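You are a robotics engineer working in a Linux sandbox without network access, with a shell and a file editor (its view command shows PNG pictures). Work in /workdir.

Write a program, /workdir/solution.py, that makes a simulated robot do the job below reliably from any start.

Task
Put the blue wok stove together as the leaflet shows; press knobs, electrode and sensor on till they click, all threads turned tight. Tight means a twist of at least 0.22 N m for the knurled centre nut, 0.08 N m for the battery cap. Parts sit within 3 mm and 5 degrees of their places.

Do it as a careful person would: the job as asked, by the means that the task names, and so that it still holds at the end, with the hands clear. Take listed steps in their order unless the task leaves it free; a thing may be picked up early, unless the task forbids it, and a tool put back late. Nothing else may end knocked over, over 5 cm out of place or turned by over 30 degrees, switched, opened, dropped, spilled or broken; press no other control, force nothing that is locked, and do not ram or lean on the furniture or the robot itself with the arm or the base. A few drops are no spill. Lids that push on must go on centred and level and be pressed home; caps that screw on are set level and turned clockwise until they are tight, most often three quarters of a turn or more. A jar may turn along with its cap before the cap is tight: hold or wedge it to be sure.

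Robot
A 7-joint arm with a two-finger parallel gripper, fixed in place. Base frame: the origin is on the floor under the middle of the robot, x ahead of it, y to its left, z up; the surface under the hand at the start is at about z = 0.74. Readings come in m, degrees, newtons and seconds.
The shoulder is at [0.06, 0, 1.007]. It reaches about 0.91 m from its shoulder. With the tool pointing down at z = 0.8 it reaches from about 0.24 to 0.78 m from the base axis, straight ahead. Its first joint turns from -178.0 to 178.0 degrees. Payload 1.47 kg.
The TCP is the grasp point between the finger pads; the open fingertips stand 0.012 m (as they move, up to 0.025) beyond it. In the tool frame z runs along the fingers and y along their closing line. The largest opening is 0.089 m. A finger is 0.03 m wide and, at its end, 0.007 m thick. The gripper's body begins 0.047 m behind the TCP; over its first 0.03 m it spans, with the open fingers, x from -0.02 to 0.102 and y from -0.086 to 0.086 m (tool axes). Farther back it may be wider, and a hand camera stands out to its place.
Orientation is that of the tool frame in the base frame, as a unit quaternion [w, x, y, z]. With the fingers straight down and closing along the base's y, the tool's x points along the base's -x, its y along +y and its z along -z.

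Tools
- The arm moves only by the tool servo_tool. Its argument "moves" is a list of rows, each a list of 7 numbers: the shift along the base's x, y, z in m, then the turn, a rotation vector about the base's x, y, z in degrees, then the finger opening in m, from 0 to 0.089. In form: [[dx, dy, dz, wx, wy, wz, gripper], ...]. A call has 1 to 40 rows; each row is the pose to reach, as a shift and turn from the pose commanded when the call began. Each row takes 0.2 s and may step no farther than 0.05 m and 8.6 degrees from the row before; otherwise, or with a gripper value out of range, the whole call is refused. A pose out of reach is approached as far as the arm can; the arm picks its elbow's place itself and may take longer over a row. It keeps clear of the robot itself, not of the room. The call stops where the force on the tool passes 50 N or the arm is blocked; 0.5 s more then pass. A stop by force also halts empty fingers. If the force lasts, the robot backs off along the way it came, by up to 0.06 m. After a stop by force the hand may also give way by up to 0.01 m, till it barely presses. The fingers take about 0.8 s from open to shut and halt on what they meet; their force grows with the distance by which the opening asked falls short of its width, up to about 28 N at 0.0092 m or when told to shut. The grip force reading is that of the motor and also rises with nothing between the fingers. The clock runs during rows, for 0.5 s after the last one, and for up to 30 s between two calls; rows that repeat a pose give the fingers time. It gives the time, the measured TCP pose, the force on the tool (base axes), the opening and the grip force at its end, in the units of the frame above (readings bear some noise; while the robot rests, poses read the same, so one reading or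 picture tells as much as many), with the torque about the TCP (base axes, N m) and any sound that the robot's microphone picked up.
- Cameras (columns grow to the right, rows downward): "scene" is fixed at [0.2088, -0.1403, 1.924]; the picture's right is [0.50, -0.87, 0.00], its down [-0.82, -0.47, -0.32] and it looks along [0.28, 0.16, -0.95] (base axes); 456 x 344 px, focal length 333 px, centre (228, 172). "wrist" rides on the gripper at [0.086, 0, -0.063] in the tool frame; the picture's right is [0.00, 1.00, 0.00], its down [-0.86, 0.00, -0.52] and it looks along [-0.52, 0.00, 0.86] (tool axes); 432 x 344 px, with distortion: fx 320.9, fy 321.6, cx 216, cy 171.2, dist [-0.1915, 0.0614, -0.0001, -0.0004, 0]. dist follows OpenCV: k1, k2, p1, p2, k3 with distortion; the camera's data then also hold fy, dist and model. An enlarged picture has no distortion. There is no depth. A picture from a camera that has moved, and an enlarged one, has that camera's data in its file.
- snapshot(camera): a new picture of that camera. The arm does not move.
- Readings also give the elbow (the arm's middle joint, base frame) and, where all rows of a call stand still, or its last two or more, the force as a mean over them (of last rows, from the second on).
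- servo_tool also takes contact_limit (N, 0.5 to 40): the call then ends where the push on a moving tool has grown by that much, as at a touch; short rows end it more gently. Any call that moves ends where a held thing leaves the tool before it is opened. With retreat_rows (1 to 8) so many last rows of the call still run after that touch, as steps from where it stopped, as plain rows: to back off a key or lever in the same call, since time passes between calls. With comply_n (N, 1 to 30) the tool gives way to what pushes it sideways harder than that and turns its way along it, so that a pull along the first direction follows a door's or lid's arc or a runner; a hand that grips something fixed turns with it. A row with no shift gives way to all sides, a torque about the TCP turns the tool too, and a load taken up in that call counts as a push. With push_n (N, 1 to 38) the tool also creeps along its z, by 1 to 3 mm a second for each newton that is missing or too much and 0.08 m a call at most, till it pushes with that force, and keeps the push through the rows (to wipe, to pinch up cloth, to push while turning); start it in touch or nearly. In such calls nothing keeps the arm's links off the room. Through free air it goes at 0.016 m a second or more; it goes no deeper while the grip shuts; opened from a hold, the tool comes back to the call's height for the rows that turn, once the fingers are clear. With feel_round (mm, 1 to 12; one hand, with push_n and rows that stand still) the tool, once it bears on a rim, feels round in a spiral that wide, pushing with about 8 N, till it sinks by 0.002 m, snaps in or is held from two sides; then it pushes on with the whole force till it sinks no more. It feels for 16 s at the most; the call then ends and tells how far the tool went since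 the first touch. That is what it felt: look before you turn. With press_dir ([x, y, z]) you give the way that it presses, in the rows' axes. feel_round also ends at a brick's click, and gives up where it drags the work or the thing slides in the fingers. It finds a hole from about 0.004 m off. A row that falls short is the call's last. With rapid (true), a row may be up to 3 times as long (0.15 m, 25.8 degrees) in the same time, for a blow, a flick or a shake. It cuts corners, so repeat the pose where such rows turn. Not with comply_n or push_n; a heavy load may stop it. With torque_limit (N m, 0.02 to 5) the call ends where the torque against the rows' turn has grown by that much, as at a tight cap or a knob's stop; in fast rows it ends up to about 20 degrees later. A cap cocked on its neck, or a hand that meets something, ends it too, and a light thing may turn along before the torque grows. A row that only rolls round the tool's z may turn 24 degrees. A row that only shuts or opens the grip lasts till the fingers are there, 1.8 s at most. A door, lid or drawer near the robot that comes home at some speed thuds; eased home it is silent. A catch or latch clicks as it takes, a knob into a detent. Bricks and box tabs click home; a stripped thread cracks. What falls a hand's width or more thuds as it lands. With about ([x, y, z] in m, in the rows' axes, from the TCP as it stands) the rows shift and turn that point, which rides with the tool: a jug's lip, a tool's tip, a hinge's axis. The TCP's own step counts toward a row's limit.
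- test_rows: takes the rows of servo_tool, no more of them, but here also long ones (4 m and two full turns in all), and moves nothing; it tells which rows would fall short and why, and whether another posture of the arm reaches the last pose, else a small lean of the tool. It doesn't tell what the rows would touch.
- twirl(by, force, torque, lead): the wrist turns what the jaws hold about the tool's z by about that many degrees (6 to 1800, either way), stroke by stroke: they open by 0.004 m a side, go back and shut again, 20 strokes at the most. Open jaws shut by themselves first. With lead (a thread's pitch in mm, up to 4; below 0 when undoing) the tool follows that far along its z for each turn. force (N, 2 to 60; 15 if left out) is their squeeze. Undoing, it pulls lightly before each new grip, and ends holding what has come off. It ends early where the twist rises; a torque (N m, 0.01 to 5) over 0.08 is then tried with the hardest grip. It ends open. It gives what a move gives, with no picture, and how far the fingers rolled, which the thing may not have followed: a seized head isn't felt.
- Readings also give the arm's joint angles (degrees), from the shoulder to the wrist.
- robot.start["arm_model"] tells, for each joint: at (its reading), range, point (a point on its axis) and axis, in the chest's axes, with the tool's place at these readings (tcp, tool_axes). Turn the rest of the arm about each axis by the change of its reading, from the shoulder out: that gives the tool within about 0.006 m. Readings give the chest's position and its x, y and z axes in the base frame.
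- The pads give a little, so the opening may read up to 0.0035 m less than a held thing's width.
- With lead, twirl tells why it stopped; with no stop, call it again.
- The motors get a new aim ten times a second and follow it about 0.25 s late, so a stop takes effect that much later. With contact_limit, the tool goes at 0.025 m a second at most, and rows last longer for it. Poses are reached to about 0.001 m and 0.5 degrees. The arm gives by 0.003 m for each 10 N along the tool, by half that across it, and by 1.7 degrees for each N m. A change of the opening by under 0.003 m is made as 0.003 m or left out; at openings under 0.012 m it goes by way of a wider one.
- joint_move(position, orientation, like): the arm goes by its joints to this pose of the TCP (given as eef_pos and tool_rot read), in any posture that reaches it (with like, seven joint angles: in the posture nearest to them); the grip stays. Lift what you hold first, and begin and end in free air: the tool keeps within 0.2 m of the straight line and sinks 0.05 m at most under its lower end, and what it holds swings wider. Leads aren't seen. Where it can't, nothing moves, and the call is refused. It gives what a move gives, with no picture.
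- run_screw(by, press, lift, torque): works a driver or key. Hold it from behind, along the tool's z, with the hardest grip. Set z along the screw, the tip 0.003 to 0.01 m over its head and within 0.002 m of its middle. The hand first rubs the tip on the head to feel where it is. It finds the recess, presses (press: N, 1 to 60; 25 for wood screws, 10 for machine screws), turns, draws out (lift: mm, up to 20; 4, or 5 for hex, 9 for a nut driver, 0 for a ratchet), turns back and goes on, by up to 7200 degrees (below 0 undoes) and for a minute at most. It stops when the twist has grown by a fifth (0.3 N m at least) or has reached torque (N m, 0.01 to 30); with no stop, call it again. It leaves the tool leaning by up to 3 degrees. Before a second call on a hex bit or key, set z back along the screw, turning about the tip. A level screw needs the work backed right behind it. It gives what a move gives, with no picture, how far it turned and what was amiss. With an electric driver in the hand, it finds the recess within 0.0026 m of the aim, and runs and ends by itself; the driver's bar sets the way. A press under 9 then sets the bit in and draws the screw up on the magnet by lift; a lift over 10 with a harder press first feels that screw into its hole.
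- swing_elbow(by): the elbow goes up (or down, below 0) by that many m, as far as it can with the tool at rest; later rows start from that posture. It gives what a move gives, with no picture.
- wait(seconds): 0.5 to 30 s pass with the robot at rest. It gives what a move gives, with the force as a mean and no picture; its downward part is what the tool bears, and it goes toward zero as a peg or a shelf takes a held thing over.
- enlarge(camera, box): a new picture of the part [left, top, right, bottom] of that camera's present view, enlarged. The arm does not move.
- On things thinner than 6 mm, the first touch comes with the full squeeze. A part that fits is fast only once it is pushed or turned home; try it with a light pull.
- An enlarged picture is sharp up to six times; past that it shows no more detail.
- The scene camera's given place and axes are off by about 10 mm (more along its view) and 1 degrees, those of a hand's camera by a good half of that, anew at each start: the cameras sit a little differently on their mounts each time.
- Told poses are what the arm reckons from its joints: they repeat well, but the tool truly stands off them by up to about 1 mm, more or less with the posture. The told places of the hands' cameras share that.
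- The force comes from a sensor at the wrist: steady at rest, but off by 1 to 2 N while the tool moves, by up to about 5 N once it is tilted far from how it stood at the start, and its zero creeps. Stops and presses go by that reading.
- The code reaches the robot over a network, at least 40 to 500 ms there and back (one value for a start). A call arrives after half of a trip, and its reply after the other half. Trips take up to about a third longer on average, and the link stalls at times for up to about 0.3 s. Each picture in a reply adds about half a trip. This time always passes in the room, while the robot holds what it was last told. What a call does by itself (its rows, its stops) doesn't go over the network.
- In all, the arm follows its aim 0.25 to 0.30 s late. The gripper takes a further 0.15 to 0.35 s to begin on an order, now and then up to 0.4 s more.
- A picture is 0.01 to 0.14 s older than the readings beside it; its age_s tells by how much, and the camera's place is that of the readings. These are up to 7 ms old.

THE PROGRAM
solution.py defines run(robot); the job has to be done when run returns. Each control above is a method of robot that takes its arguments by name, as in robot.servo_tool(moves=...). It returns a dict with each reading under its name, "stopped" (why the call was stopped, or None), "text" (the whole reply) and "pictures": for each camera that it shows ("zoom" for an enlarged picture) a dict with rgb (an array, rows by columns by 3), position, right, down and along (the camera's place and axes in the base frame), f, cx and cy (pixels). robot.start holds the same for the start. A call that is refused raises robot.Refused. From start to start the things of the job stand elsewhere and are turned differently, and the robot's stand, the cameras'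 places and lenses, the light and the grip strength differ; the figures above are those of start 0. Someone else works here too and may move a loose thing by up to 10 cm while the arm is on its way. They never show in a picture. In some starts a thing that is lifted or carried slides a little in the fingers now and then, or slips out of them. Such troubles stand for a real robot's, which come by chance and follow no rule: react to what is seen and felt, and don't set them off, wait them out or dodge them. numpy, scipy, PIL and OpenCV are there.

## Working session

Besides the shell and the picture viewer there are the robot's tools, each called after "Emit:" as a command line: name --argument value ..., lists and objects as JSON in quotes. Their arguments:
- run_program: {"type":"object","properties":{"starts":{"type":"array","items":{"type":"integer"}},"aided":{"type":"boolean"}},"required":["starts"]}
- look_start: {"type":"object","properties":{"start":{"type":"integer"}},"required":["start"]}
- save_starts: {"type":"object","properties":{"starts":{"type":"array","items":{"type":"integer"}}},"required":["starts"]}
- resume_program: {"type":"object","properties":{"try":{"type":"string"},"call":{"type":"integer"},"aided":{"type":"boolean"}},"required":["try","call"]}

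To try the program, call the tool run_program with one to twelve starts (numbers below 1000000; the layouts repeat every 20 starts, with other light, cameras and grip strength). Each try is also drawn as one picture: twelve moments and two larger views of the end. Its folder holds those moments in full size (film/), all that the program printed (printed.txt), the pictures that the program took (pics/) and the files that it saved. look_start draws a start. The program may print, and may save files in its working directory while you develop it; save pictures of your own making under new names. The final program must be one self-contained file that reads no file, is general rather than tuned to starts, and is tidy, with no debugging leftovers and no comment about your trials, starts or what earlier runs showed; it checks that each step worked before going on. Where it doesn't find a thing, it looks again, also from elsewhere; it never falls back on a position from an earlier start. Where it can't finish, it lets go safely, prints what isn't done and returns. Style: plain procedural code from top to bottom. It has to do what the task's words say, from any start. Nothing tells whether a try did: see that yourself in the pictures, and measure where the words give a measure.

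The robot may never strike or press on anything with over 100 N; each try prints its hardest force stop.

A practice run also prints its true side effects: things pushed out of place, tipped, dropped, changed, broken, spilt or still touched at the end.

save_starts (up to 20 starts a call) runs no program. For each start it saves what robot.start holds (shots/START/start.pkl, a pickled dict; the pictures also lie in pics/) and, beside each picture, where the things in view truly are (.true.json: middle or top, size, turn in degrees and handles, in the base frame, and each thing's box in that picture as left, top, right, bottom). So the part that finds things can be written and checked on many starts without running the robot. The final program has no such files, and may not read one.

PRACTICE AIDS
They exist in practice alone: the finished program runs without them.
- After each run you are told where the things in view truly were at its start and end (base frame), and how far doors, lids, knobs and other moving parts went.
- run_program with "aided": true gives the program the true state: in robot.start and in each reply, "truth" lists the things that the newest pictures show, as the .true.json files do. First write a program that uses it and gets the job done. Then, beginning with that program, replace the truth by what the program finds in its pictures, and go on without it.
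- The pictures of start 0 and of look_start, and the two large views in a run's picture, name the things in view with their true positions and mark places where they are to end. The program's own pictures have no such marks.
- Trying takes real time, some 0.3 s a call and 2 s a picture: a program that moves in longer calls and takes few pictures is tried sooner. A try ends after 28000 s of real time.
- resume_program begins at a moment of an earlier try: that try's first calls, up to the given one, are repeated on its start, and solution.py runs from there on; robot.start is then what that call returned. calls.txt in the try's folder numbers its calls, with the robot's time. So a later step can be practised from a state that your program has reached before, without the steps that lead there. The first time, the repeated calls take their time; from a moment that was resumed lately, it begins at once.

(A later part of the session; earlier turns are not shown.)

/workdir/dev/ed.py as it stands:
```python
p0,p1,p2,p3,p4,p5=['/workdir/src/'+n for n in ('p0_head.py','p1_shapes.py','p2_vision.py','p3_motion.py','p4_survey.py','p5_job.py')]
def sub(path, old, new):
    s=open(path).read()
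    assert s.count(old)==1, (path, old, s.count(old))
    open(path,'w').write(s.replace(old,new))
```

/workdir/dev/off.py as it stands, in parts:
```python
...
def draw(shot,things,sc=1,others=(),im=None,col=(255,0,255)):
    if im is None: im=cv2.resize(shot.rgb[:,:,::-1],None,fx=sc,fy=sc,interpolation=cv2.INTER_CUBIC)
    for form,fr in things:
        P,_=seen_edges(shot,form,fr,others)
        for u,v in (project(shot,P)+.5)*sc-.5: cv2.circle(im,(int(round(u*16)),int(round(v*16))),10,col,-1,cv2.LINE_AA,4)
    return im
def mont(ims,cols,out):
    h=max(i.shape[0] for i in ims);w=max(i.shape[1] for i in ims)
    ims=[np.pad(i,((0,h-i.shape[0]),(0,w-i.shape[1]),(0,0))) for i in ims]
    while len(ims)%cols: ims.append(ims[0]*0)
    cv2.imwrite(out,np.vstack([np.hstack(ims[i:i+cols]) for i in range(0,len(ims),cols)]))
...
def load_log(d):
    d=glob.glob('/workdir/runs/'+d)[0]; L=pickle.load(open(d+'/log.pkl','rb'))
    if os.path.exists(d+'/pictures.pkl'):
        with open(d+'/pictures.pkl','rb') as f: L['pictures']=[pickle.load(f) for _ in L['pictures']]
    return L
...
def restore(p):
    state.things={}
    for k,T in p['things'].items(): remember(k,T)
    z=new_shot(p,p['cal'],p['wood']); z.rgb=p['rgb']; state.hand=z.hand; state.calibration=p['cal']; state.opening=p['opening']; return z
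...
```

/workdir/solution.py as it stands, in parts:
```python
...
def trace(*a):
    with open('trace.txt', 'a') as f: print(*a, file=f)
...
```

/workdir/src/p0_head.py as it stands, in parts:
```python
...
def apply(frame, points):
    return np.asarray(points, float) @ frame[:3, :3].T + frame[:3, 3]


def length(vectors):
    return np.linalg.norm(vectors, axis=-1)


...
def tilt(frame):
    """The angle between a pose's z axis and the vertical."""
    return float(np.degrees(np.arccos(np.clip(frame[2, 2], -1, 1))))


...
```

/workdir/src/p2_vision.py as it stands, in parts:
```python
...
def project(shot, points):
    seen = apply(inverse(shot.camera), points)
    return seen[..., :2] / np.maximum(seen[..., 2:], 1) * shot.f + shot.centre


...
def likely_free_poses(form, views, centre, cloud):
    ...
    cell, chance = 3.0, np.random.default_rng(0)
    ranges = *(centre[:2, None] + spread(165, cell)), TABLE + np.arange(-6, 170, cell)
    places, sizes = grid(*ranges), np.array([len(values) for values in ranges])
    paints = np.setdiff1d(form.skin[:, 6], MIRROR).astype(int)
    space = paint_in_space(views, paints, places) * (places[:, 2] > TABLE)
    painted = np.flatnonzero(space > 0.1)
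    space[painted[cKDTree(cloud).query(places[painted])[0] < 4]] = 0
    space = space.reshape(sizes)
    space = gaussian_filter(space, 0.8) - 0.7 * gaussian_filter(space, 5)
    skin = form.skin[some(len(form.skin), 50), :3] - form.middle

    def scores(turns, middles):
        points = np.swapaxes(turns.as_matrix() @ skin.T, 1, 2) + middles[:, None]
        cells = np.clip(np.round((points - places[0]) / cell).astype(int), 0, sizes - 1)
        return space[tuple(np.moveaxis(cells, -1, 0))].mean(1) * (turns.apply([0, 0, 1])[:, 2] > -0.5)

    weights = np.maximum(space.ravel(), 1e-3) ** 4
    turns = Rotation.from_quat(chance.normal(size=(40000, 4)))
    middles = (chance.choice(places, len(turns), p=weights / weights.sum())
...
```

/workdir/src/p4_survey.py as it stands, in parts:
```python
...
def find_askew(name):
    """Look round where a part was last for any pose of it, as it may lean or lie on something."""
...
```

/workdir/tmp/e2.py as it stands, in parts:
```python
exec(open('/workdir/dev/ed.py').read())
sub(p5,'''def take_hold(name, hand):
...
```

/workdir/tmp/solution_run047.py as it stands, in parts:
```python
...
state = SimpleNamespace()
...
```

Emit:
run_program --starts '[8,9,10,11,12,13]' --aided true

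```text
start 8: the program ran to its end; ended at 428 s after 236 calls; force stops 0; side effects: none; picture: runs/050_start8/film.png
truly, at the start (base frame, m): wok stove body middle [0.399, -0.286, 0.792], turned -135.0 degrees; drip pan middle [0.507, -0.081, 0.749], turned -139.0 degrees; air collar middle [0.489, 0.051, 0.749], turned 135.0 degrees; burner body middle [0.307, -0.49, 0.754], turned -143.0 degrees; large flame ring middle [0.616, 0.126, 0.753], turned -93.0 degrees; small flame ring middle [0.573, -0.22, 0.75], turned -132.0 degrees; burner cap middle [0.324, -0.714, 0.748], turned 167.0 degrees; wind shield middle [0.77, -0.128, 0.77], turned 31.0 degrees; igniter battery middle [0.14, -0.351, 0.765], turned -67.0 degrees; pan support middle [0.2, -0.546, 0.803], turned -38.0 degrees; pan support middle [0.178, -0.574, 0.803], turned -38.0 degrees; pan support middle [0.156, -0.602, 0.803], turned -38.0 degrees; pan support middle [0.134, -0.631, 0.803], turned -38.0 degrees; knurled centre nut middle [0.022, -0.671, 0.75], turned -115.0 degrees; spark electrode middle [0.053, -0.43, 0.776], turned -98.0 degrees; flame sensor middle [0.046, -0.479, 0.776], turned -98.0 degrees
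truly, at the end (base frame, m): wok stove body middle [0.399, -0.286, 0.792], turned -135.0 degrees; drip pan middle [0.507, -0.081, 0.749], turned -139.0 degrees; air collar middle [0.489, 0.051, 0.749], turned 135.0 degrees; burner body middle [0.307, -0.49, 0.754], turned -143.0 degrees; large flame ring middle [0.616, 0.126, 0.753], turned -93.0 degrees; small flame ring middle [0.573, -0.22, 0.75], turned -132.0 degrees; burner cap middle [0.337, -0.698, 0.748], turned 138.0 degrees; wind shield middle [0.77, -0.128, 0.77], turned 31.0 degrees; igniter battery middle [0.14, -0.351, 0.765], turned -67.0 degrees; pan support middle [0.182, -0.567, 0.822], turned -36.0 degrees; pan support middle [0.176, -0.577, 0.804], turned -38.0 degrees; pan support middle [0.156, -0.602, 0.803], turned -38.0 degrees; pan support middle [0.134, -0.631, 0.803], turned -38.0 degrees; knurled centre nut middle [0.022, -0.671, 0.75], turned -115.0 degrees; spark electrode middle [0.052, -0.429, 0.776], turned -107.0 degrees; flame sensor middle [0.393, -0.381, 0.793], turned 52.0 degrees

start 9: the program ran to its end; ended at 614 s after 453 calls; force stops 0; side effects: none; picture: runs/050_start9/film.png
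truly, at the start (base frame, m): wok stove body middle [0.525, 0.074, 0.792], turned -89.0 degrees; drip pan middle [0.415, 0.311, 0.749], turned -82.0 degrees; air collar middle [0.66, 0.241, 0.749], turned 76.0 degrees; burner body middle [0.662, -0.135, 0.754], turned -2.0 degrees; large flame ring middle [0.434, 0.479, 0.753], turned 108.0 degrees; small flame ring middle [0.574, 0.249, 0.75], turned 109.0 degrees; burner cap middle [0.496, -0.171, 0.748], turned 51.0 degrees; wind shield middle [0.673, 0.454, 0.77], turned -19.0 degrees; igniter battery middle [0.373, -0.1, 0.765], turned -117.0 degrees; pan support middle [0.663, -0.282, 0.803], turned 11.0 degrees; pan support middle [0.67, -0.317, 0.803], turned 11.0 degrees; pan support middle [0.677, -0.353, 0.803], turned 11.0 degrees; pan support middle [0.684, -0.388, 0.803], turned 11.0 degrees; knurled centre nut middle [0.398, -0.403, 0.75], turned -66.0 degrees; spark electrode middle [0.552, -0.264, 0.776], turned -88.0 degrees; flame sensor middle [0.554, -0.313, 0.776], turned -88.0 degrees
truly, at the end (base frame, m): wok stove body middle [0.525, 0.074, 0.792], turned -89.0 degrees; drip pan middle [0.415, 0.311, 0.749], turned -82.0 degrees; air collar middle [0.66, 0.241, 0.749], turned 76.0 degrees; burner body middle [0.662, -0.135, 0.754], turned -2.0 degrees; large flame ring middle [0.434, 0.479, 0.753], turned 108.0 degrees; small flame ring middle [0.574, 0.249, 0.75], turned 109.0 degrees; burner cap middle [0.501, -0.161, 0.748], turned 51.0 degrees; wind shield middle [0.674, 0.454, 0.77], turned -19.0 degrees; igniter battery middle [0.373, -0.1, 0.765], turned -117.0 degrees; pan support middle [0.647, 0.245, 0.743], turned 160.0 degrees; pan support middle [0.67, -0.317, 0.803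], turned 11.0 degrees; pan support middle [0.677, -0.353, 0.803], turned 11.0 degrees; pan support middle [0.684, -0.388, 0.803], turned 11.0 degrees; knurled centre nut middle [0.398, -0.403, 0.75], turned -66.0 degrees; spark electrode middle [0.549, -0.231, 0.758], turned 94.0 degrees; flame sensor middle [0.593, -0.124, 0.746], turned -45.0 degrees

start 10: the program ran to its end; ended at 931 s after 679 calls; force stops 0; side effects: none; picture: runs/050_start10/film.png
truly, at the start (base frame, m): wok stove body middle [0.478, 0.135, 0.792], turned -91.0 degrees; drip pan middle [0.425, 0.374, 0.749], turned -112.0 degrees; air collar middle [0.342, 0.494, 0.749], turned 2.0 degrees; burner body middle [0.536, -0.076, 0.754], turned -92.0 degrees; large flame ring middle [0.387, 0.635, 0.753], turned -86.0 degrees; small flame ring middle [0.606, 0.317, 0.75], turned -42.0 degrees; burner cap middle [0.399, -0.031, 0.748], turned 17.0 degrees; wind shield middle [0.718, 0.52, 0.77], turned -136.0 degrees; pan support middle [0.693, -0.202, 0.803], turned -22.0 degrees; pan support middle [0.679, -0.235, 0.803], turned -22.0 degrees; pan support middle [0.665, -0.268, 0.803], turned -22.0 degrees; pan support middle [0.652, -0.302, 0.803], turned -22.0 degrees; knurled centre nut middle [0.418, -0.287, 0.75], turned -164.0 degrees; battery cap middle [0.296, -0.053, 0.757], turned 115.0 degrees; valve knob middle [0.428, -0.12, 0.751], turned 160.0 degrees; valve knob middle [0.385, -0.191, 0.751], turned -167.0 degrees
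truly, at the end (base frame, m): wok stove body middle [0.478, 0.135, 0.792], turned -91.0 degrees; drip pan middle [0.425, 0.374, 0.749], turned -112.0 degrees; air collar middle [0.342, 0.494, 0.749], turned 2.0 degrees; burner body middle [0.536, -0.076, 0.754], turned -92.0 degrees; large flame ring middle [0.387, 0.635, 0.753], turned -86.0 degrees; small flame ring middle [0.606, 0.317, 0.75], turned -42.0 degrees; burner cap middle [0.384, -0.03, 0.748], turned 13.0 degrees; wind shield middle [0.718, 0.52, 0.77], turned -136.0 degrees; igniter battery middle [0.347, -0.104, 0.765], turned -62.0 degrees; pan support middle [0.693, -0.202, 0.803], turned -23.0 degrees; pan support middle [0.679, -0.235, 0.803], turned -23.0 degrees; pan support middle [0.639, -0.281, 0.765], turned -65.0 degrees; pan support middle [0.648, -0.299, 0.802], turned -23.0 degrees; knurled centre nut middle [0.418, -0.287, 0.75], turned -164.0 degrees; spark electrode middle [0.506, 0.212, 0.821], turned -65.0 degrees; flame sensor middle [0.507, -0.183, 0.766], turned -164.0 degrees

start 11: the program ran to its end; ended at 617 s after 316 calls; force stops 0; side effects: none; picture: runs/050_start11/film.png
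truly, at the start (base frame, m): wok stove body middle [0.434, -0.321, 0.792], turned -135.0 degrees; drip pan middle [0.527, -0.113, 0.749], turned -140.0 degrees; air collar middle [0.413, -0.082, 0.749], turned 131.0 degrees; burner body middle [0.399, -0.714, 0.754], turned -40.0 degrees; large flame ring middle [0.654, 0.116, 0.753], turned 38.0 degrees; small flame ring middle [0.613, -0.213, 0.75], turned -140.0 degrees; burner cap middle [0.256, -0.381, 0.748], turned -104.0 degrees; wind shield middle [0.787, -0.15, 0.77], turned -132.0 degrees; pan support middle [0.258, -0.612, 0.803], turned -45.0 degrees; pan support middle [0.232, -0.638, 0.803], turned -45.0 degrees; pan support middle [0.207, -0.663, 0.803], turned -45.0 degrees; pan support middle [0.181, -0.689, 0.803], turned -45.0 degrees; knurled centre nut middle [0.127, -0.756, 0.75], turned 39.0 degrees; battery cap middle [0.176, -0.495, 0.757], turned 81.0 degrees; valve knob middle [0.356, -0.554, 0.751], turned -140.0 degrees; valve knob middle [0.282, -0.536, 0.751], turned 107.0 degrees
truly, at the end (base frame, m): wok stove body middle [0.434, -0.321, 0.792], turned -135.0 degrees; drip pan middle [0.527, -0.113, 0.749], turned -140.0 degrees; air collar middle [0.413, -0.082, 0.749], turned 131.0 degrees; burner body middle [0.314, -0.721, 0.754], turned -38.0 degrees; large flame ring middle [0.654, 0.116, 0.753], turned 38.0 degrees; small flame ring middle [0.613, -0.213, 0.75], turned -140.0 degrees; burner cap middle [0.251, -0.371, 0.748], turned -104.0 degrees; wind shield middle [0.787, -0.15, 0.77], turned -132.0 degrees; igniter battery middle [0.054, -0.597, 0.747], turned -166.0 degrees; pan support middle [0.281, -0.636, 0.803], turned 134.0 degrees; pan support middle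 [0.232, -0.639, 0.803], turned -44.0 degrees; pan support middle [0.19, -0.644, 0.775], turned -45.0 degrees; pan support middle [0.115, -0.706, 0.743], turned -85.0 degrees; knurled centre nut middle [0.127, -0.756, 0.75], turned 39.0 degrees; spark electrode middle [0.131, -0.384, 0.788], turned -116.0 degrees; flame sensor middle [0.113, -0.433, 0.788], turned -114.0 degrees

start 12: the program ran to its end; ended at 374 s after 276 calls; force stops 0; side effects: ws sensor on the floor; picture: runs/050_start12/film.png
truly, at the start (base frame, m): wok stove body middle [0.508, 0.027, 0.792], turned -89.0 degrees; drip pan middle [0.363, 0.259, 0.749], turned -87.0 degrees; air collar middle [0.54, 0.225, 0.749], turned 48.0 degrees; burner body middle [0.558, -0.182, 0.754], turned -87.0 degrees; large flame ring middle [0.39, 0.473, 0.753], turned 147.0 degrees; small flame ring middle [0.627, 0.22, 0.75], turned -74.0 degrees; burner cap middle [0.47, -0.322, 0.748], turned -100.0 degrees; wind shield middle [0.697, 0.439, 0.77], turned 46.0 degrees; igniter battery middle [0.427, -0.134, 0.765], turned 163.0 degrees; pan support middle [0.619, -0.301, 0.803], turned -8.0 degrees; pan support middle [0.614, -0.337, 0.803], turned -8.0 degrees; pan support middle [0.609, -0.373, 0.803], turned -8.0 degrees; pan support middle [0.604, -0.408, 0.803], turned -8.0 degrees; knurled centre nut middle [0.423, -0.181, 0.75], turned -116.0 degrees; spark electrode middle [0.383, -0.28, 0.776], turned -92.0 degrees; battery cap middle [0.353, -0.452, 0.757], turned 154.0 degrees
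truly, at the end (base frame, m): wok stove body middle [0.508, 0.027, 0.792], turned -89.0 degrees; drip pan middle [0.363, 0.259, 0.749], turned -87.0 degrees; air collar middle [0.54, 0.225, 0.749], turned 48.0 degrees; burner body middle [0.558, -0.182, 0.754], turned -87.0 degrees; large flame ring middle [0.39, 0.473, 0.753], turned 147.0 degrees; small flame ring middle [0.627, 0.22, 0.75], turned -74.0 degrees; burner cap middle [0.48, -0.301, 0.748], turned -105.0 degrees; wind shield middle [0.697, 0.439, 0.77], turned 46.0 degrees; igniter battery middle [0.427, -0.134, 0.765], turned 163.0 degrees; pan support middle [0.596, -0.295, 0.775], turned -10.0 degrees; pan support middle [0.553, -0.35, 0.754], turned -86.0 degrees; pan support middle [0.609, -0.376, 0.804], turned -8.0 degrees; pan support middle [0.605, -0.408, 0.803], turned -8.0 degrees; knurled centre nut middle [0.423, -0.181, 0.75], turned -116.0 degrees; spark electrode middle [0.364, -0.307, 0.767], turned -17.0 degrees; battery cap middle [0.353, -0.452, 0.757], turned 154.0 degrees

start 13: the program ran to its end; ended at 316 s after 214 calls; force stops 0; side effects: none; picture: runs/050_start13/film.png
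truly, at the start (base frame, m): wok stove body middle [0.5, 0.043, 0.792], turned -92.0 degrees; drip pan middle [0.401, 0.283, 0.749], turned -97.0 degrees; air collar middle [0.507, 0.259, 0.749], turned -89.0 degrees; burner body middle [0.565, -0.172, 0.754], turned -6.0 degrees; large flame ring middle [0.353, 0.445, 0.753], turned -81.0 degrees; small flame ring middle [0.602, 0.25, 0.75], turned -48.0 degrees; burner cap middle [0.409, -0.158, 0.748], turned 75.0 degrees; wind shield middle [0.674, 0.466, 0.77], turned -29.0 degrees; pan support middle [0.706, -0.295, 0.803], turned -31.0 degrees; pan support middle [0.687, -0.326, 0.803], turned -31.0 degrees; pan support middle [0.669, -0.357, 0.803], turned -31.0 degrees; pan support middle [0.65, -0.388, 0.803], turned -31.0 degrees; knurled centre nut middle [0.278, -0.013, 0.75], turned -73.0 degrees; spark electrode middle [0.409, -0.246, 0.776], turned -88.0 degrees; flame sensor middle [0.411, -0.296, 0.776], turned -88.0 degrees; battery cap middle [0.334, -0.307, 0.757], turned 87.0 degrees
truly, at the end (base frame, m): wok stove body middle [0.5, 0.043, 0.792], turned -92.0 degrees; drip pan middle [0.401, 0.283, 0.749], turned -97.0 degrees; air collar middle [0.507, 0.259, 0.749], turned -89.0 degrees; burner body middle [0.565, -0.172, 0.754], turned -6.0 degrees; large flame ring middle [0.353, 0.445, 0.753], turned -81.0 degrees; small flame ring middle [0.602, 0.25, 0.75], turned -48.0 degrees; burner cap middle [0.409, -0.156, 0.748], turned 71.0 degrees; wind shield middle [0.674, 0.466, 0.77], turned -29.0 degrees; igniter battery middle [0.3, -0.233, 0.765], turned 144.0 degrees; pan support middle [0.706, -0.295, 0.803], turned -31.0 degrees; pan support middle [0.631, -0.307, 0.754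], turned -104.0 degrees; pan support middle [0.616, -0.354, 0.756], turned -93.0 degrees; pan support middle [0.647, -0.386, 0.802], turned -31.0 degrees; knurled centre nut middle [0.278, -0.013, 0.75], turned -73.0 degrees; spark electrode middle [0.431, -0.188, 0.747], turned -12.0 degrees; flame sensor middle [0.529, 0.02, 0.793], turned 127.0 degrees
```

```bash
cd /workdir && cp tmp/solution_run047.py solution.py; cat > dev/drops.sh <<'E'
for f in runs/$1_*/trace.txt; do echo "#### $f"; grep "^DROP\|^SKIP\|Traceback\|Error\|^RESULT\|^SEARCH\|ASKEW\|WAY OUT\|STAND UP\|EASE" $f | sed -E 's/\| last \[[^]]*\] //; s/([0-9]\.[0-9])[0-9]{3,}/\1/g; s/np.float64//g' | cut -c1-190; done
E
bash dev/drops.sh 050
```

```text
#### runs/050_start10/trace.txt
DROP support 1 5/1
RESULT support 1 True [] TRUE [20.33 31.39 -0.35] tilt 0 z [12, 115]
DROP electrode 50/5
  STAND UP (0, array([506.49, 211.48]), 45, 5.1) -166
RESULT electrode True [0] TRUE [ 3.51  3.52 24.2 ] tilt 5 z [78, 135]
DROP support 2 52/2
RESULT support 2 True [] TRUE [-0.32  1.23 -0.35] tilt 0 z [12, 115]
DROP sensor 19/14
  ASKEW sensor 7 [ 510.8  -193.43  765.53] 81 [0.29, 0.28, 0.28, 0.28, 0.22, 0.24, 0.2, 0.27, 0.24, 0.3, 0.29, 0.21]
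SEARCH sensor | pics 90 118 | true ([507.0, -183.0, 766.0], 90) | found None
RESULT sensor False ['none'] False
DROP support 1 9/13
  ASKEW support 1 7 [ 640.05 -282.27  765.37] 69 [0.54, 0.54, 0.54, 0.54, 0.29, 0.18, 0.54, 0.2, 0.54, 0.54, 0.54, 0.28]
SEARCH support 1 | pics 156 184 | true ([639.0, -281.0, 765.0], 69) | found (69, 1.7)
  WAY OUT support 1 0 inf False
  WAY OUT fallen support 0 inf False
  ASKEW support 1 7 [ 640.15 -282.29  765.31] 69 [0.56, 0.56, 0.56, 0.56, 0.16, 0.16, 0.2, 0.18, 0.05, 0.14, 0.22, 0.56]
SEARCH support 1 | pics 220 248 | true ([639.0, -281.0, 765.0], 69) | found (69, 1.8)
  WAY OUT support 1 0 inf False
  WAY OUT fallen support 0 inf False
  ASKEW support 1 7 [ 640.   -282.23  765.28] 69 [0.56, 0.56, 0.56, 0.56, 0.17, 0.56, 0.2, 0.17, 0.25, 0.56, 0.56, 0.08]
SEARCH support 1 | pics 284 312 | true ([639.0, -281.0, 765.0], 69) | found (69, 1.6)
  WAY OUT support 1 1 inf False
  WAY OUT fallen support 0 inf False
  ASKEW support 1 7 [ 640.11 -282.46  765.24] 69 [0.55, 0.55, 0.21, 0.55, 0.55, 0.55, 0.55, 0.55, 0.17, 0.55, 0.55, 0.16]
SEARCH support 1 | pics 348 376 | true ([639.0, -281.0, 765.0], 69) | found (69, 1.9)
  WAY OUT support 1 0 inf False
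  WAY OUT fallen support 0 inf False
  ASKEW support 1 7 [ 640.21 -282.25  765.4 ] 69 [0.55, 0.56, 0.56, 0.56, 0.55, 0.15, 0.55, 0.25, 0.18, 0.28, 0.2, 0.05]
SEARCH support 1 | pics 412 440 | true ([639.0, -281.0, 765.0], 69) | found (69, 1.8)
  WAY OUT support 1 0 inf False
  WAY OUT fallen support 0 inf False
RESULT support 1 False [False, False, False, False, False] False
DROP burner cap 53/5
RESULT burner cap True [] TRUE [-1.13  1.14  0.12] tilt 0 z [0, 16]
#### runs/050_start11/trace.txt
DROP support 1 real
RESULT support 1 True [] TRUE [ 2.14 -0.65 -0.35] tilt 0 z [12, 115]
DROP electrode 15/5
RESULT electrode True [] 
DROP support 2 8/3
RESULT support 2 True [] TRUE [29.47 25.1  -0.35] tilt 0 z [12, 115]
DROP sensor 49/2
RESULT sensor True [] TRUE [ 6.02  0.32 12.  ] tilt 0 z [20, 76]
DROP support 1 54/23
  STAND UP (90, array([ 382.16, -639.2 ]), 30, 3.9) 82
  STAND UP (0, array([ 267.15, -623.75]), 45, 3.4) 179
RESULT support 1 True [90, 0] TRUE [-0.99 -2.41 25.65] tilt 0 z [38, 141]
DROP support 3 20/5
RESULT support 3 True [] TRUE [27.99 20.21 -0.35] tilt 0 z [12, 115]
DROP burner cap 5/8
RESULT burner cap True [] TRUE [1.73 0.08 0.12] tilt 0 z [0, 16]
DROP support 4 41/7
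  STAND UP None -93
  STAND UP None -93
  STAND UP None -93
  STAND UP None -93
  STAND UP None -93
RESULT support 4 False [90, 90, 90, 90, 90] TRUE [ 1.89 -0.55  0.  ] tilt 90 z [0, 6]
#### runs/050_start12/trace.txt
DROP support 1 22/21
RESULT support 1 True [] TRUE [-24.94   0.34 -28.35] tilt 75 z [-21, 90]
DROP electrode 12/8
  STAND UP (90, array([531.86, 377.49]), 15, 4.1) 75
  STAND UP (90, array([532.22, 362.04]), 15, 4.1) 74
  ASKEW electrode 4 [142.99 251.31 752.42] 89 [0.01, 0.01, 0.01, 0.01, 0.09, 0.03, 0.02, 0.01, 0.01, 0.03, 0.04, 0.04]
SEARCH electrode | pics 79 95 | true ([366.0, -314.0, 767.0], 90) | found None
RESULT electrode False [False, False, 'none'] False
DROP support 2 10/13
  STAND UP None -142
  STAND UP None -142
  STAND UP None -142
  STAND UP None -142
  STAND UP None -142
RESULT support 2 False [90, 90, 90, 90, 90] TRUE [-1.9 -0.5 11. ] tilt 104 z [-4, 32]
DROP sensor 48/3
  ASKEW sensor 7 [ 432.28 -204.13  745.75] 95 [0.02, 0.01, 0.01, 0.02, 0.02, 0.04, 0.03, 0.01, 0.01, 0.0, 0.0, 0.0]
SEARCH sensor | pics 129 157 | true None | found None
RESULT sensor False ['none'] False
DROP burner cap 60/21
RESULT burner cap True [] TRUE [-0.19 -1.85  0.12] tilt 0 z [0, 16]
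#### runs/050_start13/trace.txt
DROP support 1 31/5
RESULT support 1 True [] TRUE [-13.99  11.12 -28.35] tilt 75 z [-21, 90]
DROP electrode 52/23
  STAND UP None 109
  STAND UP None 109
  STAND UP None 109
  STAND UP None 109
  STAND UP None 109
RESULT electrode False [90, 90, 90, 90, 90] TRUE [1.14 1.12 0.5 ] tilt 90 z [-1, 14]
DROP support 2 13/9
RESULT support 2 True [] TRUE [ 5.07 -0.58 -1.35] tilt 6 z [6, 118]
DROP sensor 20/20
  STAND UP (90, array([ 533.3 , -315.53]), 15, 3.7) 112
  STAND UP (0, array([522.49, -38.69]), 51, 3.2) -180
RESULT sensor True [90, 0] TRUE [-0.49  1.69 43.2 ] tilt 2 z [97, 153]
SKIP support 1
DROP support 3 55/3
  STAND UP None -165
  STAND UP None -165
  STAND UP None -165
  STAND UP None -165
  STAND UP None -165
RESULT support 3 False [90, 90, 90, 90, 90] TRUE [ 1.54  3.44 11.  ] tilt 98 z [-2, 30]
DROP burner cap real
RESULT burner cap True [] TRUE [1.29 2.52 0.12] tilt 0 z [0, 16]
#### runs/050_start8/trace.txt
DROP support 1 36/3
  ASKEW support 1 7 [ 398.63 -339.77  847.36] 89 [0.1, 0.01, 0.0, 0.02, 0.03, 0.07, 0.07, 0.04, 0.04, 0.02, 0.08, 0.04]
SEARCH support 1 | pics 70 98 | true ([182.0, -567.0, 822.0], 19) | found None
RESULT support 1 False ['none'] False
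DROP electrode 55/4
RESULT electrode True [] TRUE [0.23 0.85 0.  ] tilt 0 z [8, 64]
DROP sensor 4/6
  STAND UP (90, array([657.99, -15.74]), 15, 3.3) 158
  STAND UP (0, array([ 361.8 , -359.35]), 51, 3.2) -180
RESULT sensor True [90, 0] TRUE [ 0.2  -0.65 43.2 ] tilt 0 z [97, 153]
DROP burner cap 6/11
RESULT burner cap True [] TRUE [0.34 0.82 0.12] tilt 0 z [0, 16]
#### runs/050_start9/trace.txt
DROP support 1 40/7
  STAND UP (90, array([570.15, 419.81]), 15, 5.6) 137
  STAND UP (0, array([ 679.06, -278.59]), 45, 3.5) 179
  EASE DOWN 20.0
  STAND UP None -50
  STAND UP None -50
  STAND UP None -50
RESULT support 1 False [90, False, 90, 90, 90] TRUE [-13.35   0.37  60.  ] tilt 0 z [12, 115]
DROP electrode 19/4
  ASKEW electrode 7 [ 749.43 -155.95  865.87] 93 [0.04, 0.07, 0.04, 0.05, 0.0, 0.03, 0.06, 0.02, 0.06, 0.05, 0.06, 0.04]
SEARCH electrode | pics 125 153 | true ([550.0, -231.0, 758.0], 128) | found None
RESULT electrode False ['none'] False
DROP sensor 33/21
  STAND UP (90, array([ 488.69, -269.92]), 30, 4.1) -83
  STAND UP (90, array([ 488.69, -269.92]), 15, 4.6) -74
  STAND UP (0, array([552.19,  -2.7 ]), 57, 3.0) -180
RESULT sensor True [False, 90, 0] TRUE [ 1.81 -5.3  25.2 ] tilt 15 z [78, 136]
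DROP burner cap 45/13
RESULT burner cap True [] TRUE [-0.04 -6.36  0.12] tilt 0 z [0, 16]
```

```bash
cd /workdir && cat > tmp/e3.py <<'E'
exec(open('/workdir/dev/ed.py').read())
sub(p2,'''    space = gaussian_filter(space, 0.8) - 0.7 * gaussian_filter(space, 5)
''','''    space = gaussian_filter(space, 0.8) - 0.7 * gaussian_filter(space, 5)
    space[[0, -1]] = space[:, [0, -1]] = space[:, :, [0, -1]] = -0.5
''')
E
python3 tmp/e3.py; cat > dev/askew.py <<'E'
"""offline test of the free search on stored views: python3 dev/askew.py RUN [RUN..]"""
exec(open('/workdir/dev/replay.py').read())
import re
def cases(run):
    for f in sorted(glob.glob(f'/workdir/runs/{run}_*/trace.txt')):
        seen=set()
        for l in open(f):
            m=re.match(r'SEARCH (.*?) \| pics (\d+) (\d+) \| last (.*?) \| true (.*?) \| found',l)
            if m and eval(m[5]):
                true=eval(m[5]); key=(m[1],tuple(np.round(np.array(true[0])/5)))
                if key not in seen and length(np.array(true[0])-eval(m[4]))[()]<260: seen.add(key); yield f.split('/')[-2],m[1],int(m[2]),int(m[3]),np.array(eval(m[4])),np.array(true[0]),true[1]
def setup(d,name,a,b,last):
    global close_views
    P=load_log(d)['pictures'][a:b]; shots=[restore(p) for p in P]
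    state.things.pop(name,None); state.last_seen=last; state.fitted=[]
    views=[shots[i:i+4] for i in range(0,len(shots),4)]; close_views=lambda place: views
    return views
def crop(z,c,things,half=110):
    u=project(z,c[None])[0]; im=draw(z,things,2)
    return cv2.resize(np.pad(im,((400,400),(400,400),(0,0)))[int(2*u[1])+400-2*half:int(2*u[1])+400+2*half,int(2*u[0])+400-2*half:int(2*u[0])+400+2*half],(320,320),interpolation=cv2.INTER_AREA)
def best_shot(view,c): return max(view,key=lambda z: min(project(z,c[None])[0].min(),(z.size-project(z,c[None])[0]).min()))
if __name__=='__main__' and len(sys.argv)>1:
    ims=[]
    for run in sys.argv[1:]:
        for d,name,a,b,last,true,tl in cases(run):
            views=setup(d,name,a,b,last); t=time.time(); print('--',d,name,a,true,tl); find_askew(name); th=state.things.get(name)
            print('     ->',th and (np.round(apply(th.frame,th.form.middle)-true,1),round(tilt(th.frame))),round(time.time()-t),'s')
            ims+=[crop(best_shot(v,true),true,[(th.form,th.frame)] if th else []) for v in (views[0],views[len(views)//2])]
    mont(ims,4 if len(ims)<=12 else 6,'/workdir/tmp/o.png')
E
python3 dev/askew.py 050
```

```text
-- 050_start10 sensor 90 [ 507. -183.  766.] 90
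  ASKEW sensor 7 [ 510.74 -193.9   765.92] 83 [0.2, 0.21, 0.29, 0.3, 0.27, 0.29, 0.2, 0.29, 0.2, 0.16, 0.27, 0.26]
     -> None 4 s
-- 050_start10 support 1 156 [ 639. -281.  765.] 69
  ASKEW support 1 7 [ 640.05 -282.28  765.37] 69 [0.54, 0.54, 0.54, 0.54, 0.54, 0.54, 0.54, 0.2, 0.27, 0.54, 0.25, 0.19]
     -> (array([ 1.1, -1.3,  0.4]), 69) 6 s
-- 050_start8 support 1 70 [ 182. -567.  822.] 19
  ASKEW support 1 7 [ 182.33 -567.28  821.02] 19 [0.66, 0.38, 0.66, 0.37, 0.37, 0.33, 0.35, 0.35, 0.66, 0.66, 0.31, 0.66]
     -> (array([ 0.3, -0.3, -1. ]), 19) 8 s
-- 050_start9 electrode 125 [ 550. -231.  758.] 128
  ASKEW electrode 7 [ 550.51 -231.7   758.95] 51 [0.61, 0.59, 0.37, 0.42, 0.29, 0.22, 0.6, 0.45, 0.14, 0.58, 0.18, 0.11]
     -> (array([ 0.5, -0.7,  0.9]), 51) 4 s
```

View /workdir/tmp/o.png

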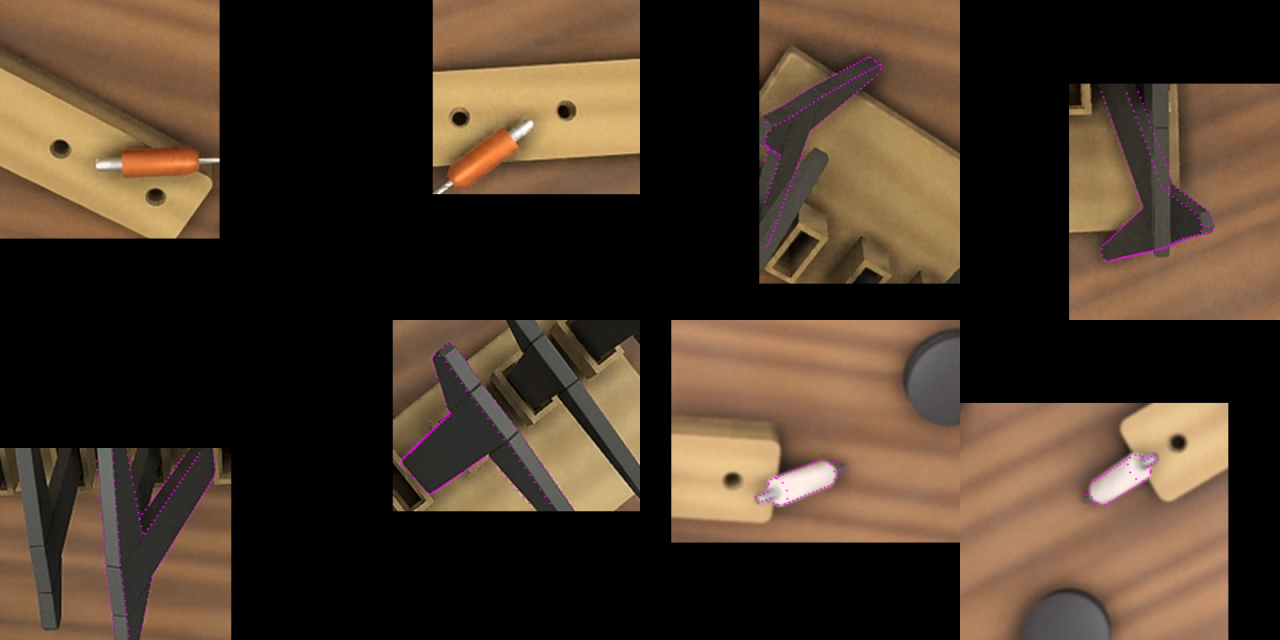

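```bash
cd /workdir && ls && ls src dev tmp | head -150 && wc -l src/*.py solution.py
```

```text
dev
pics
runs
shots
solution.py
src
start0
tmp
dev:
askew.py
build.py
drops.sh
ed.py
ends.py
kept.py
lib0.py
lint.py
m1.py
m2.py
m3.py
m4.py
m5.py
m6.py
m7.py
m8.py
margins.py
met.py
mont.py
off.py
plans.py
rec.sh
replay.py
sheet.py
strip.py
sum.py
sup.sh
tr.sh

src:
dbg.py
p0_head.py
p1_shapes.py
p2_vision.py
p3_motion.py
p4_survey.py
p5_job.py

tmp:
a.png
b.png
cal.pkl
col.pkl
collect.py
drops049.txt
e.py
e1.py
e2.py
e3.py
ended.pkl
exp1.py
exp10.py
exp2.py
exp3.py
exp4.py
exp5.py
exp6.py
exp7.py
exp8.py
exp9.py
ins.py
ins2.py
insR.pkl
leaf_all.png
leafchk.py
leafs.png
lying.pkl
m2.pkl
m3.pkl
o.png
o1.txt
o2.png
o2.txt
r1.py
r2.py
r3.py
rackchk.py
rep60.py
replay_047_start191.pkl
replay_047_start192.pkl
s191.png
s192.png
scenes0.png
scenes10.png
sheet.png
solution_run030.py
solution_run036.py
solution_run040.py
solution_run047.py
src_run030
src_run036
src_run040
src_run047
st.py
st71.py
t1.py
t2.py
t3.py
t4.py
t5.py
t6.py
things0.pkl
things1.pkl
things10.pkl
things11.pkl
things12.pkl
things13.pkl
things14.pkl
things15.pkl
things16.pkl
things17.pkl
things18.pkl
things19.pkl
things2.pkl
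things3.pkl
things4.pkl
things5.pkl
things6.pkl
things7.pkl
things8.pkl
things9.pkl
v1.py
x_drops.py
    58 src/dbg.py
    87 src/p0_head.py
   229 src/p1_shapes.py
   443 src/p2_vision.py
   267 src/p3_motion.py
   416 src/p4_survey.py
   826 src/p5_job.py
  2046 solution.py
  4372 total
```

```bash
cd /workdir && cat src/p0_head.py
```

```text
"""Puts the blue wok stove together as its leaflet shows.

Everything is measured with the wrist camera, by fitting models of the parts to its pictures.
Lengths are in mm and angles in degrees; a pose is a 4 x 4 matrix in the robot's base frame.
"""
from types import SimpleNamespace

import cv2
import numpy as np
from scipy.ndimage import gaussian_filter
from scipy.optimize import least_squares
from scipy.spatial import cKDTree
from scipy.spatial.transform import Rotation

TABLE = 740.0


# ---------------------------------------------------------------------------------------------
# Poses
# ---------------------------------------------------------------------------------------------

def turn(vector):
    """The rotation matrix of a rotation vector."""
    return Rotation.from_rotvec(vector, degrees=True).as_matrix()


def turn_between(a, b):
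    """The rotation vector that takes the axes of pose a to those of pose b."""
    return Rotation.from_matrix(b[:3, :3] @ a[:3, :3].T).as_rotvec(degrees=True)


def pose(place=(0, 0, 0), yaw=0.0, axes=np.eye(3)):
    """A pose at a place, with the given axes turned by yaw about the vertical."""
    matrix = np.eye(4)
    matrix[:3, :3] = turn([0, 0, yaw]) @ axes
    matrix[:3, 3] = place
    return matrix


def step(change):
    """The pose that shifts by change[:3] and turns by the rotation vector change[3:]."""
    return pose(change[:3], axes=turn(change[3:]))


def raised(frame, height):
    return pose((0, 0, height)) @ frame


def inverse(frame):
    return np.linalg.inv(frame)


def apply(frame, points):
    return np.asarray(points, float) @ frame[:3, :3].T + frame[:3, 3]


def length(vectors):
    return np.linalg.norm(vectors, axis=-1)


def wrap(angle):
    return (angle + 180) % 360 - 180


def heading(vector):
    return float(np.degrees(np.arctan2(vector[1], vector[0])))


def towards(angle):
    return np.array([np.cos(np.radians(angle)), np.sin(np.radians(angle)), 0.0])


def tilt(frame):
    """The angle between a pose's z axis and the vertical."""
    return float(np.degrees(np.arccos(np.clip(frame[2, 2], -1, 1))))


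def grid(*ranges):
    """Every combination of the given values, one to a row."""
    return np.stack(np.meshgrid(*ranges, indexing="ij"), -1).reshape(-1, len(ranges)).astype(float)


def spread(half, spacing):
    """Evenly spaced values from -half to half, with zero among them."""
    count = int(round(half / spacing))
    return np.arange(-count, count + 1) * spacing
```

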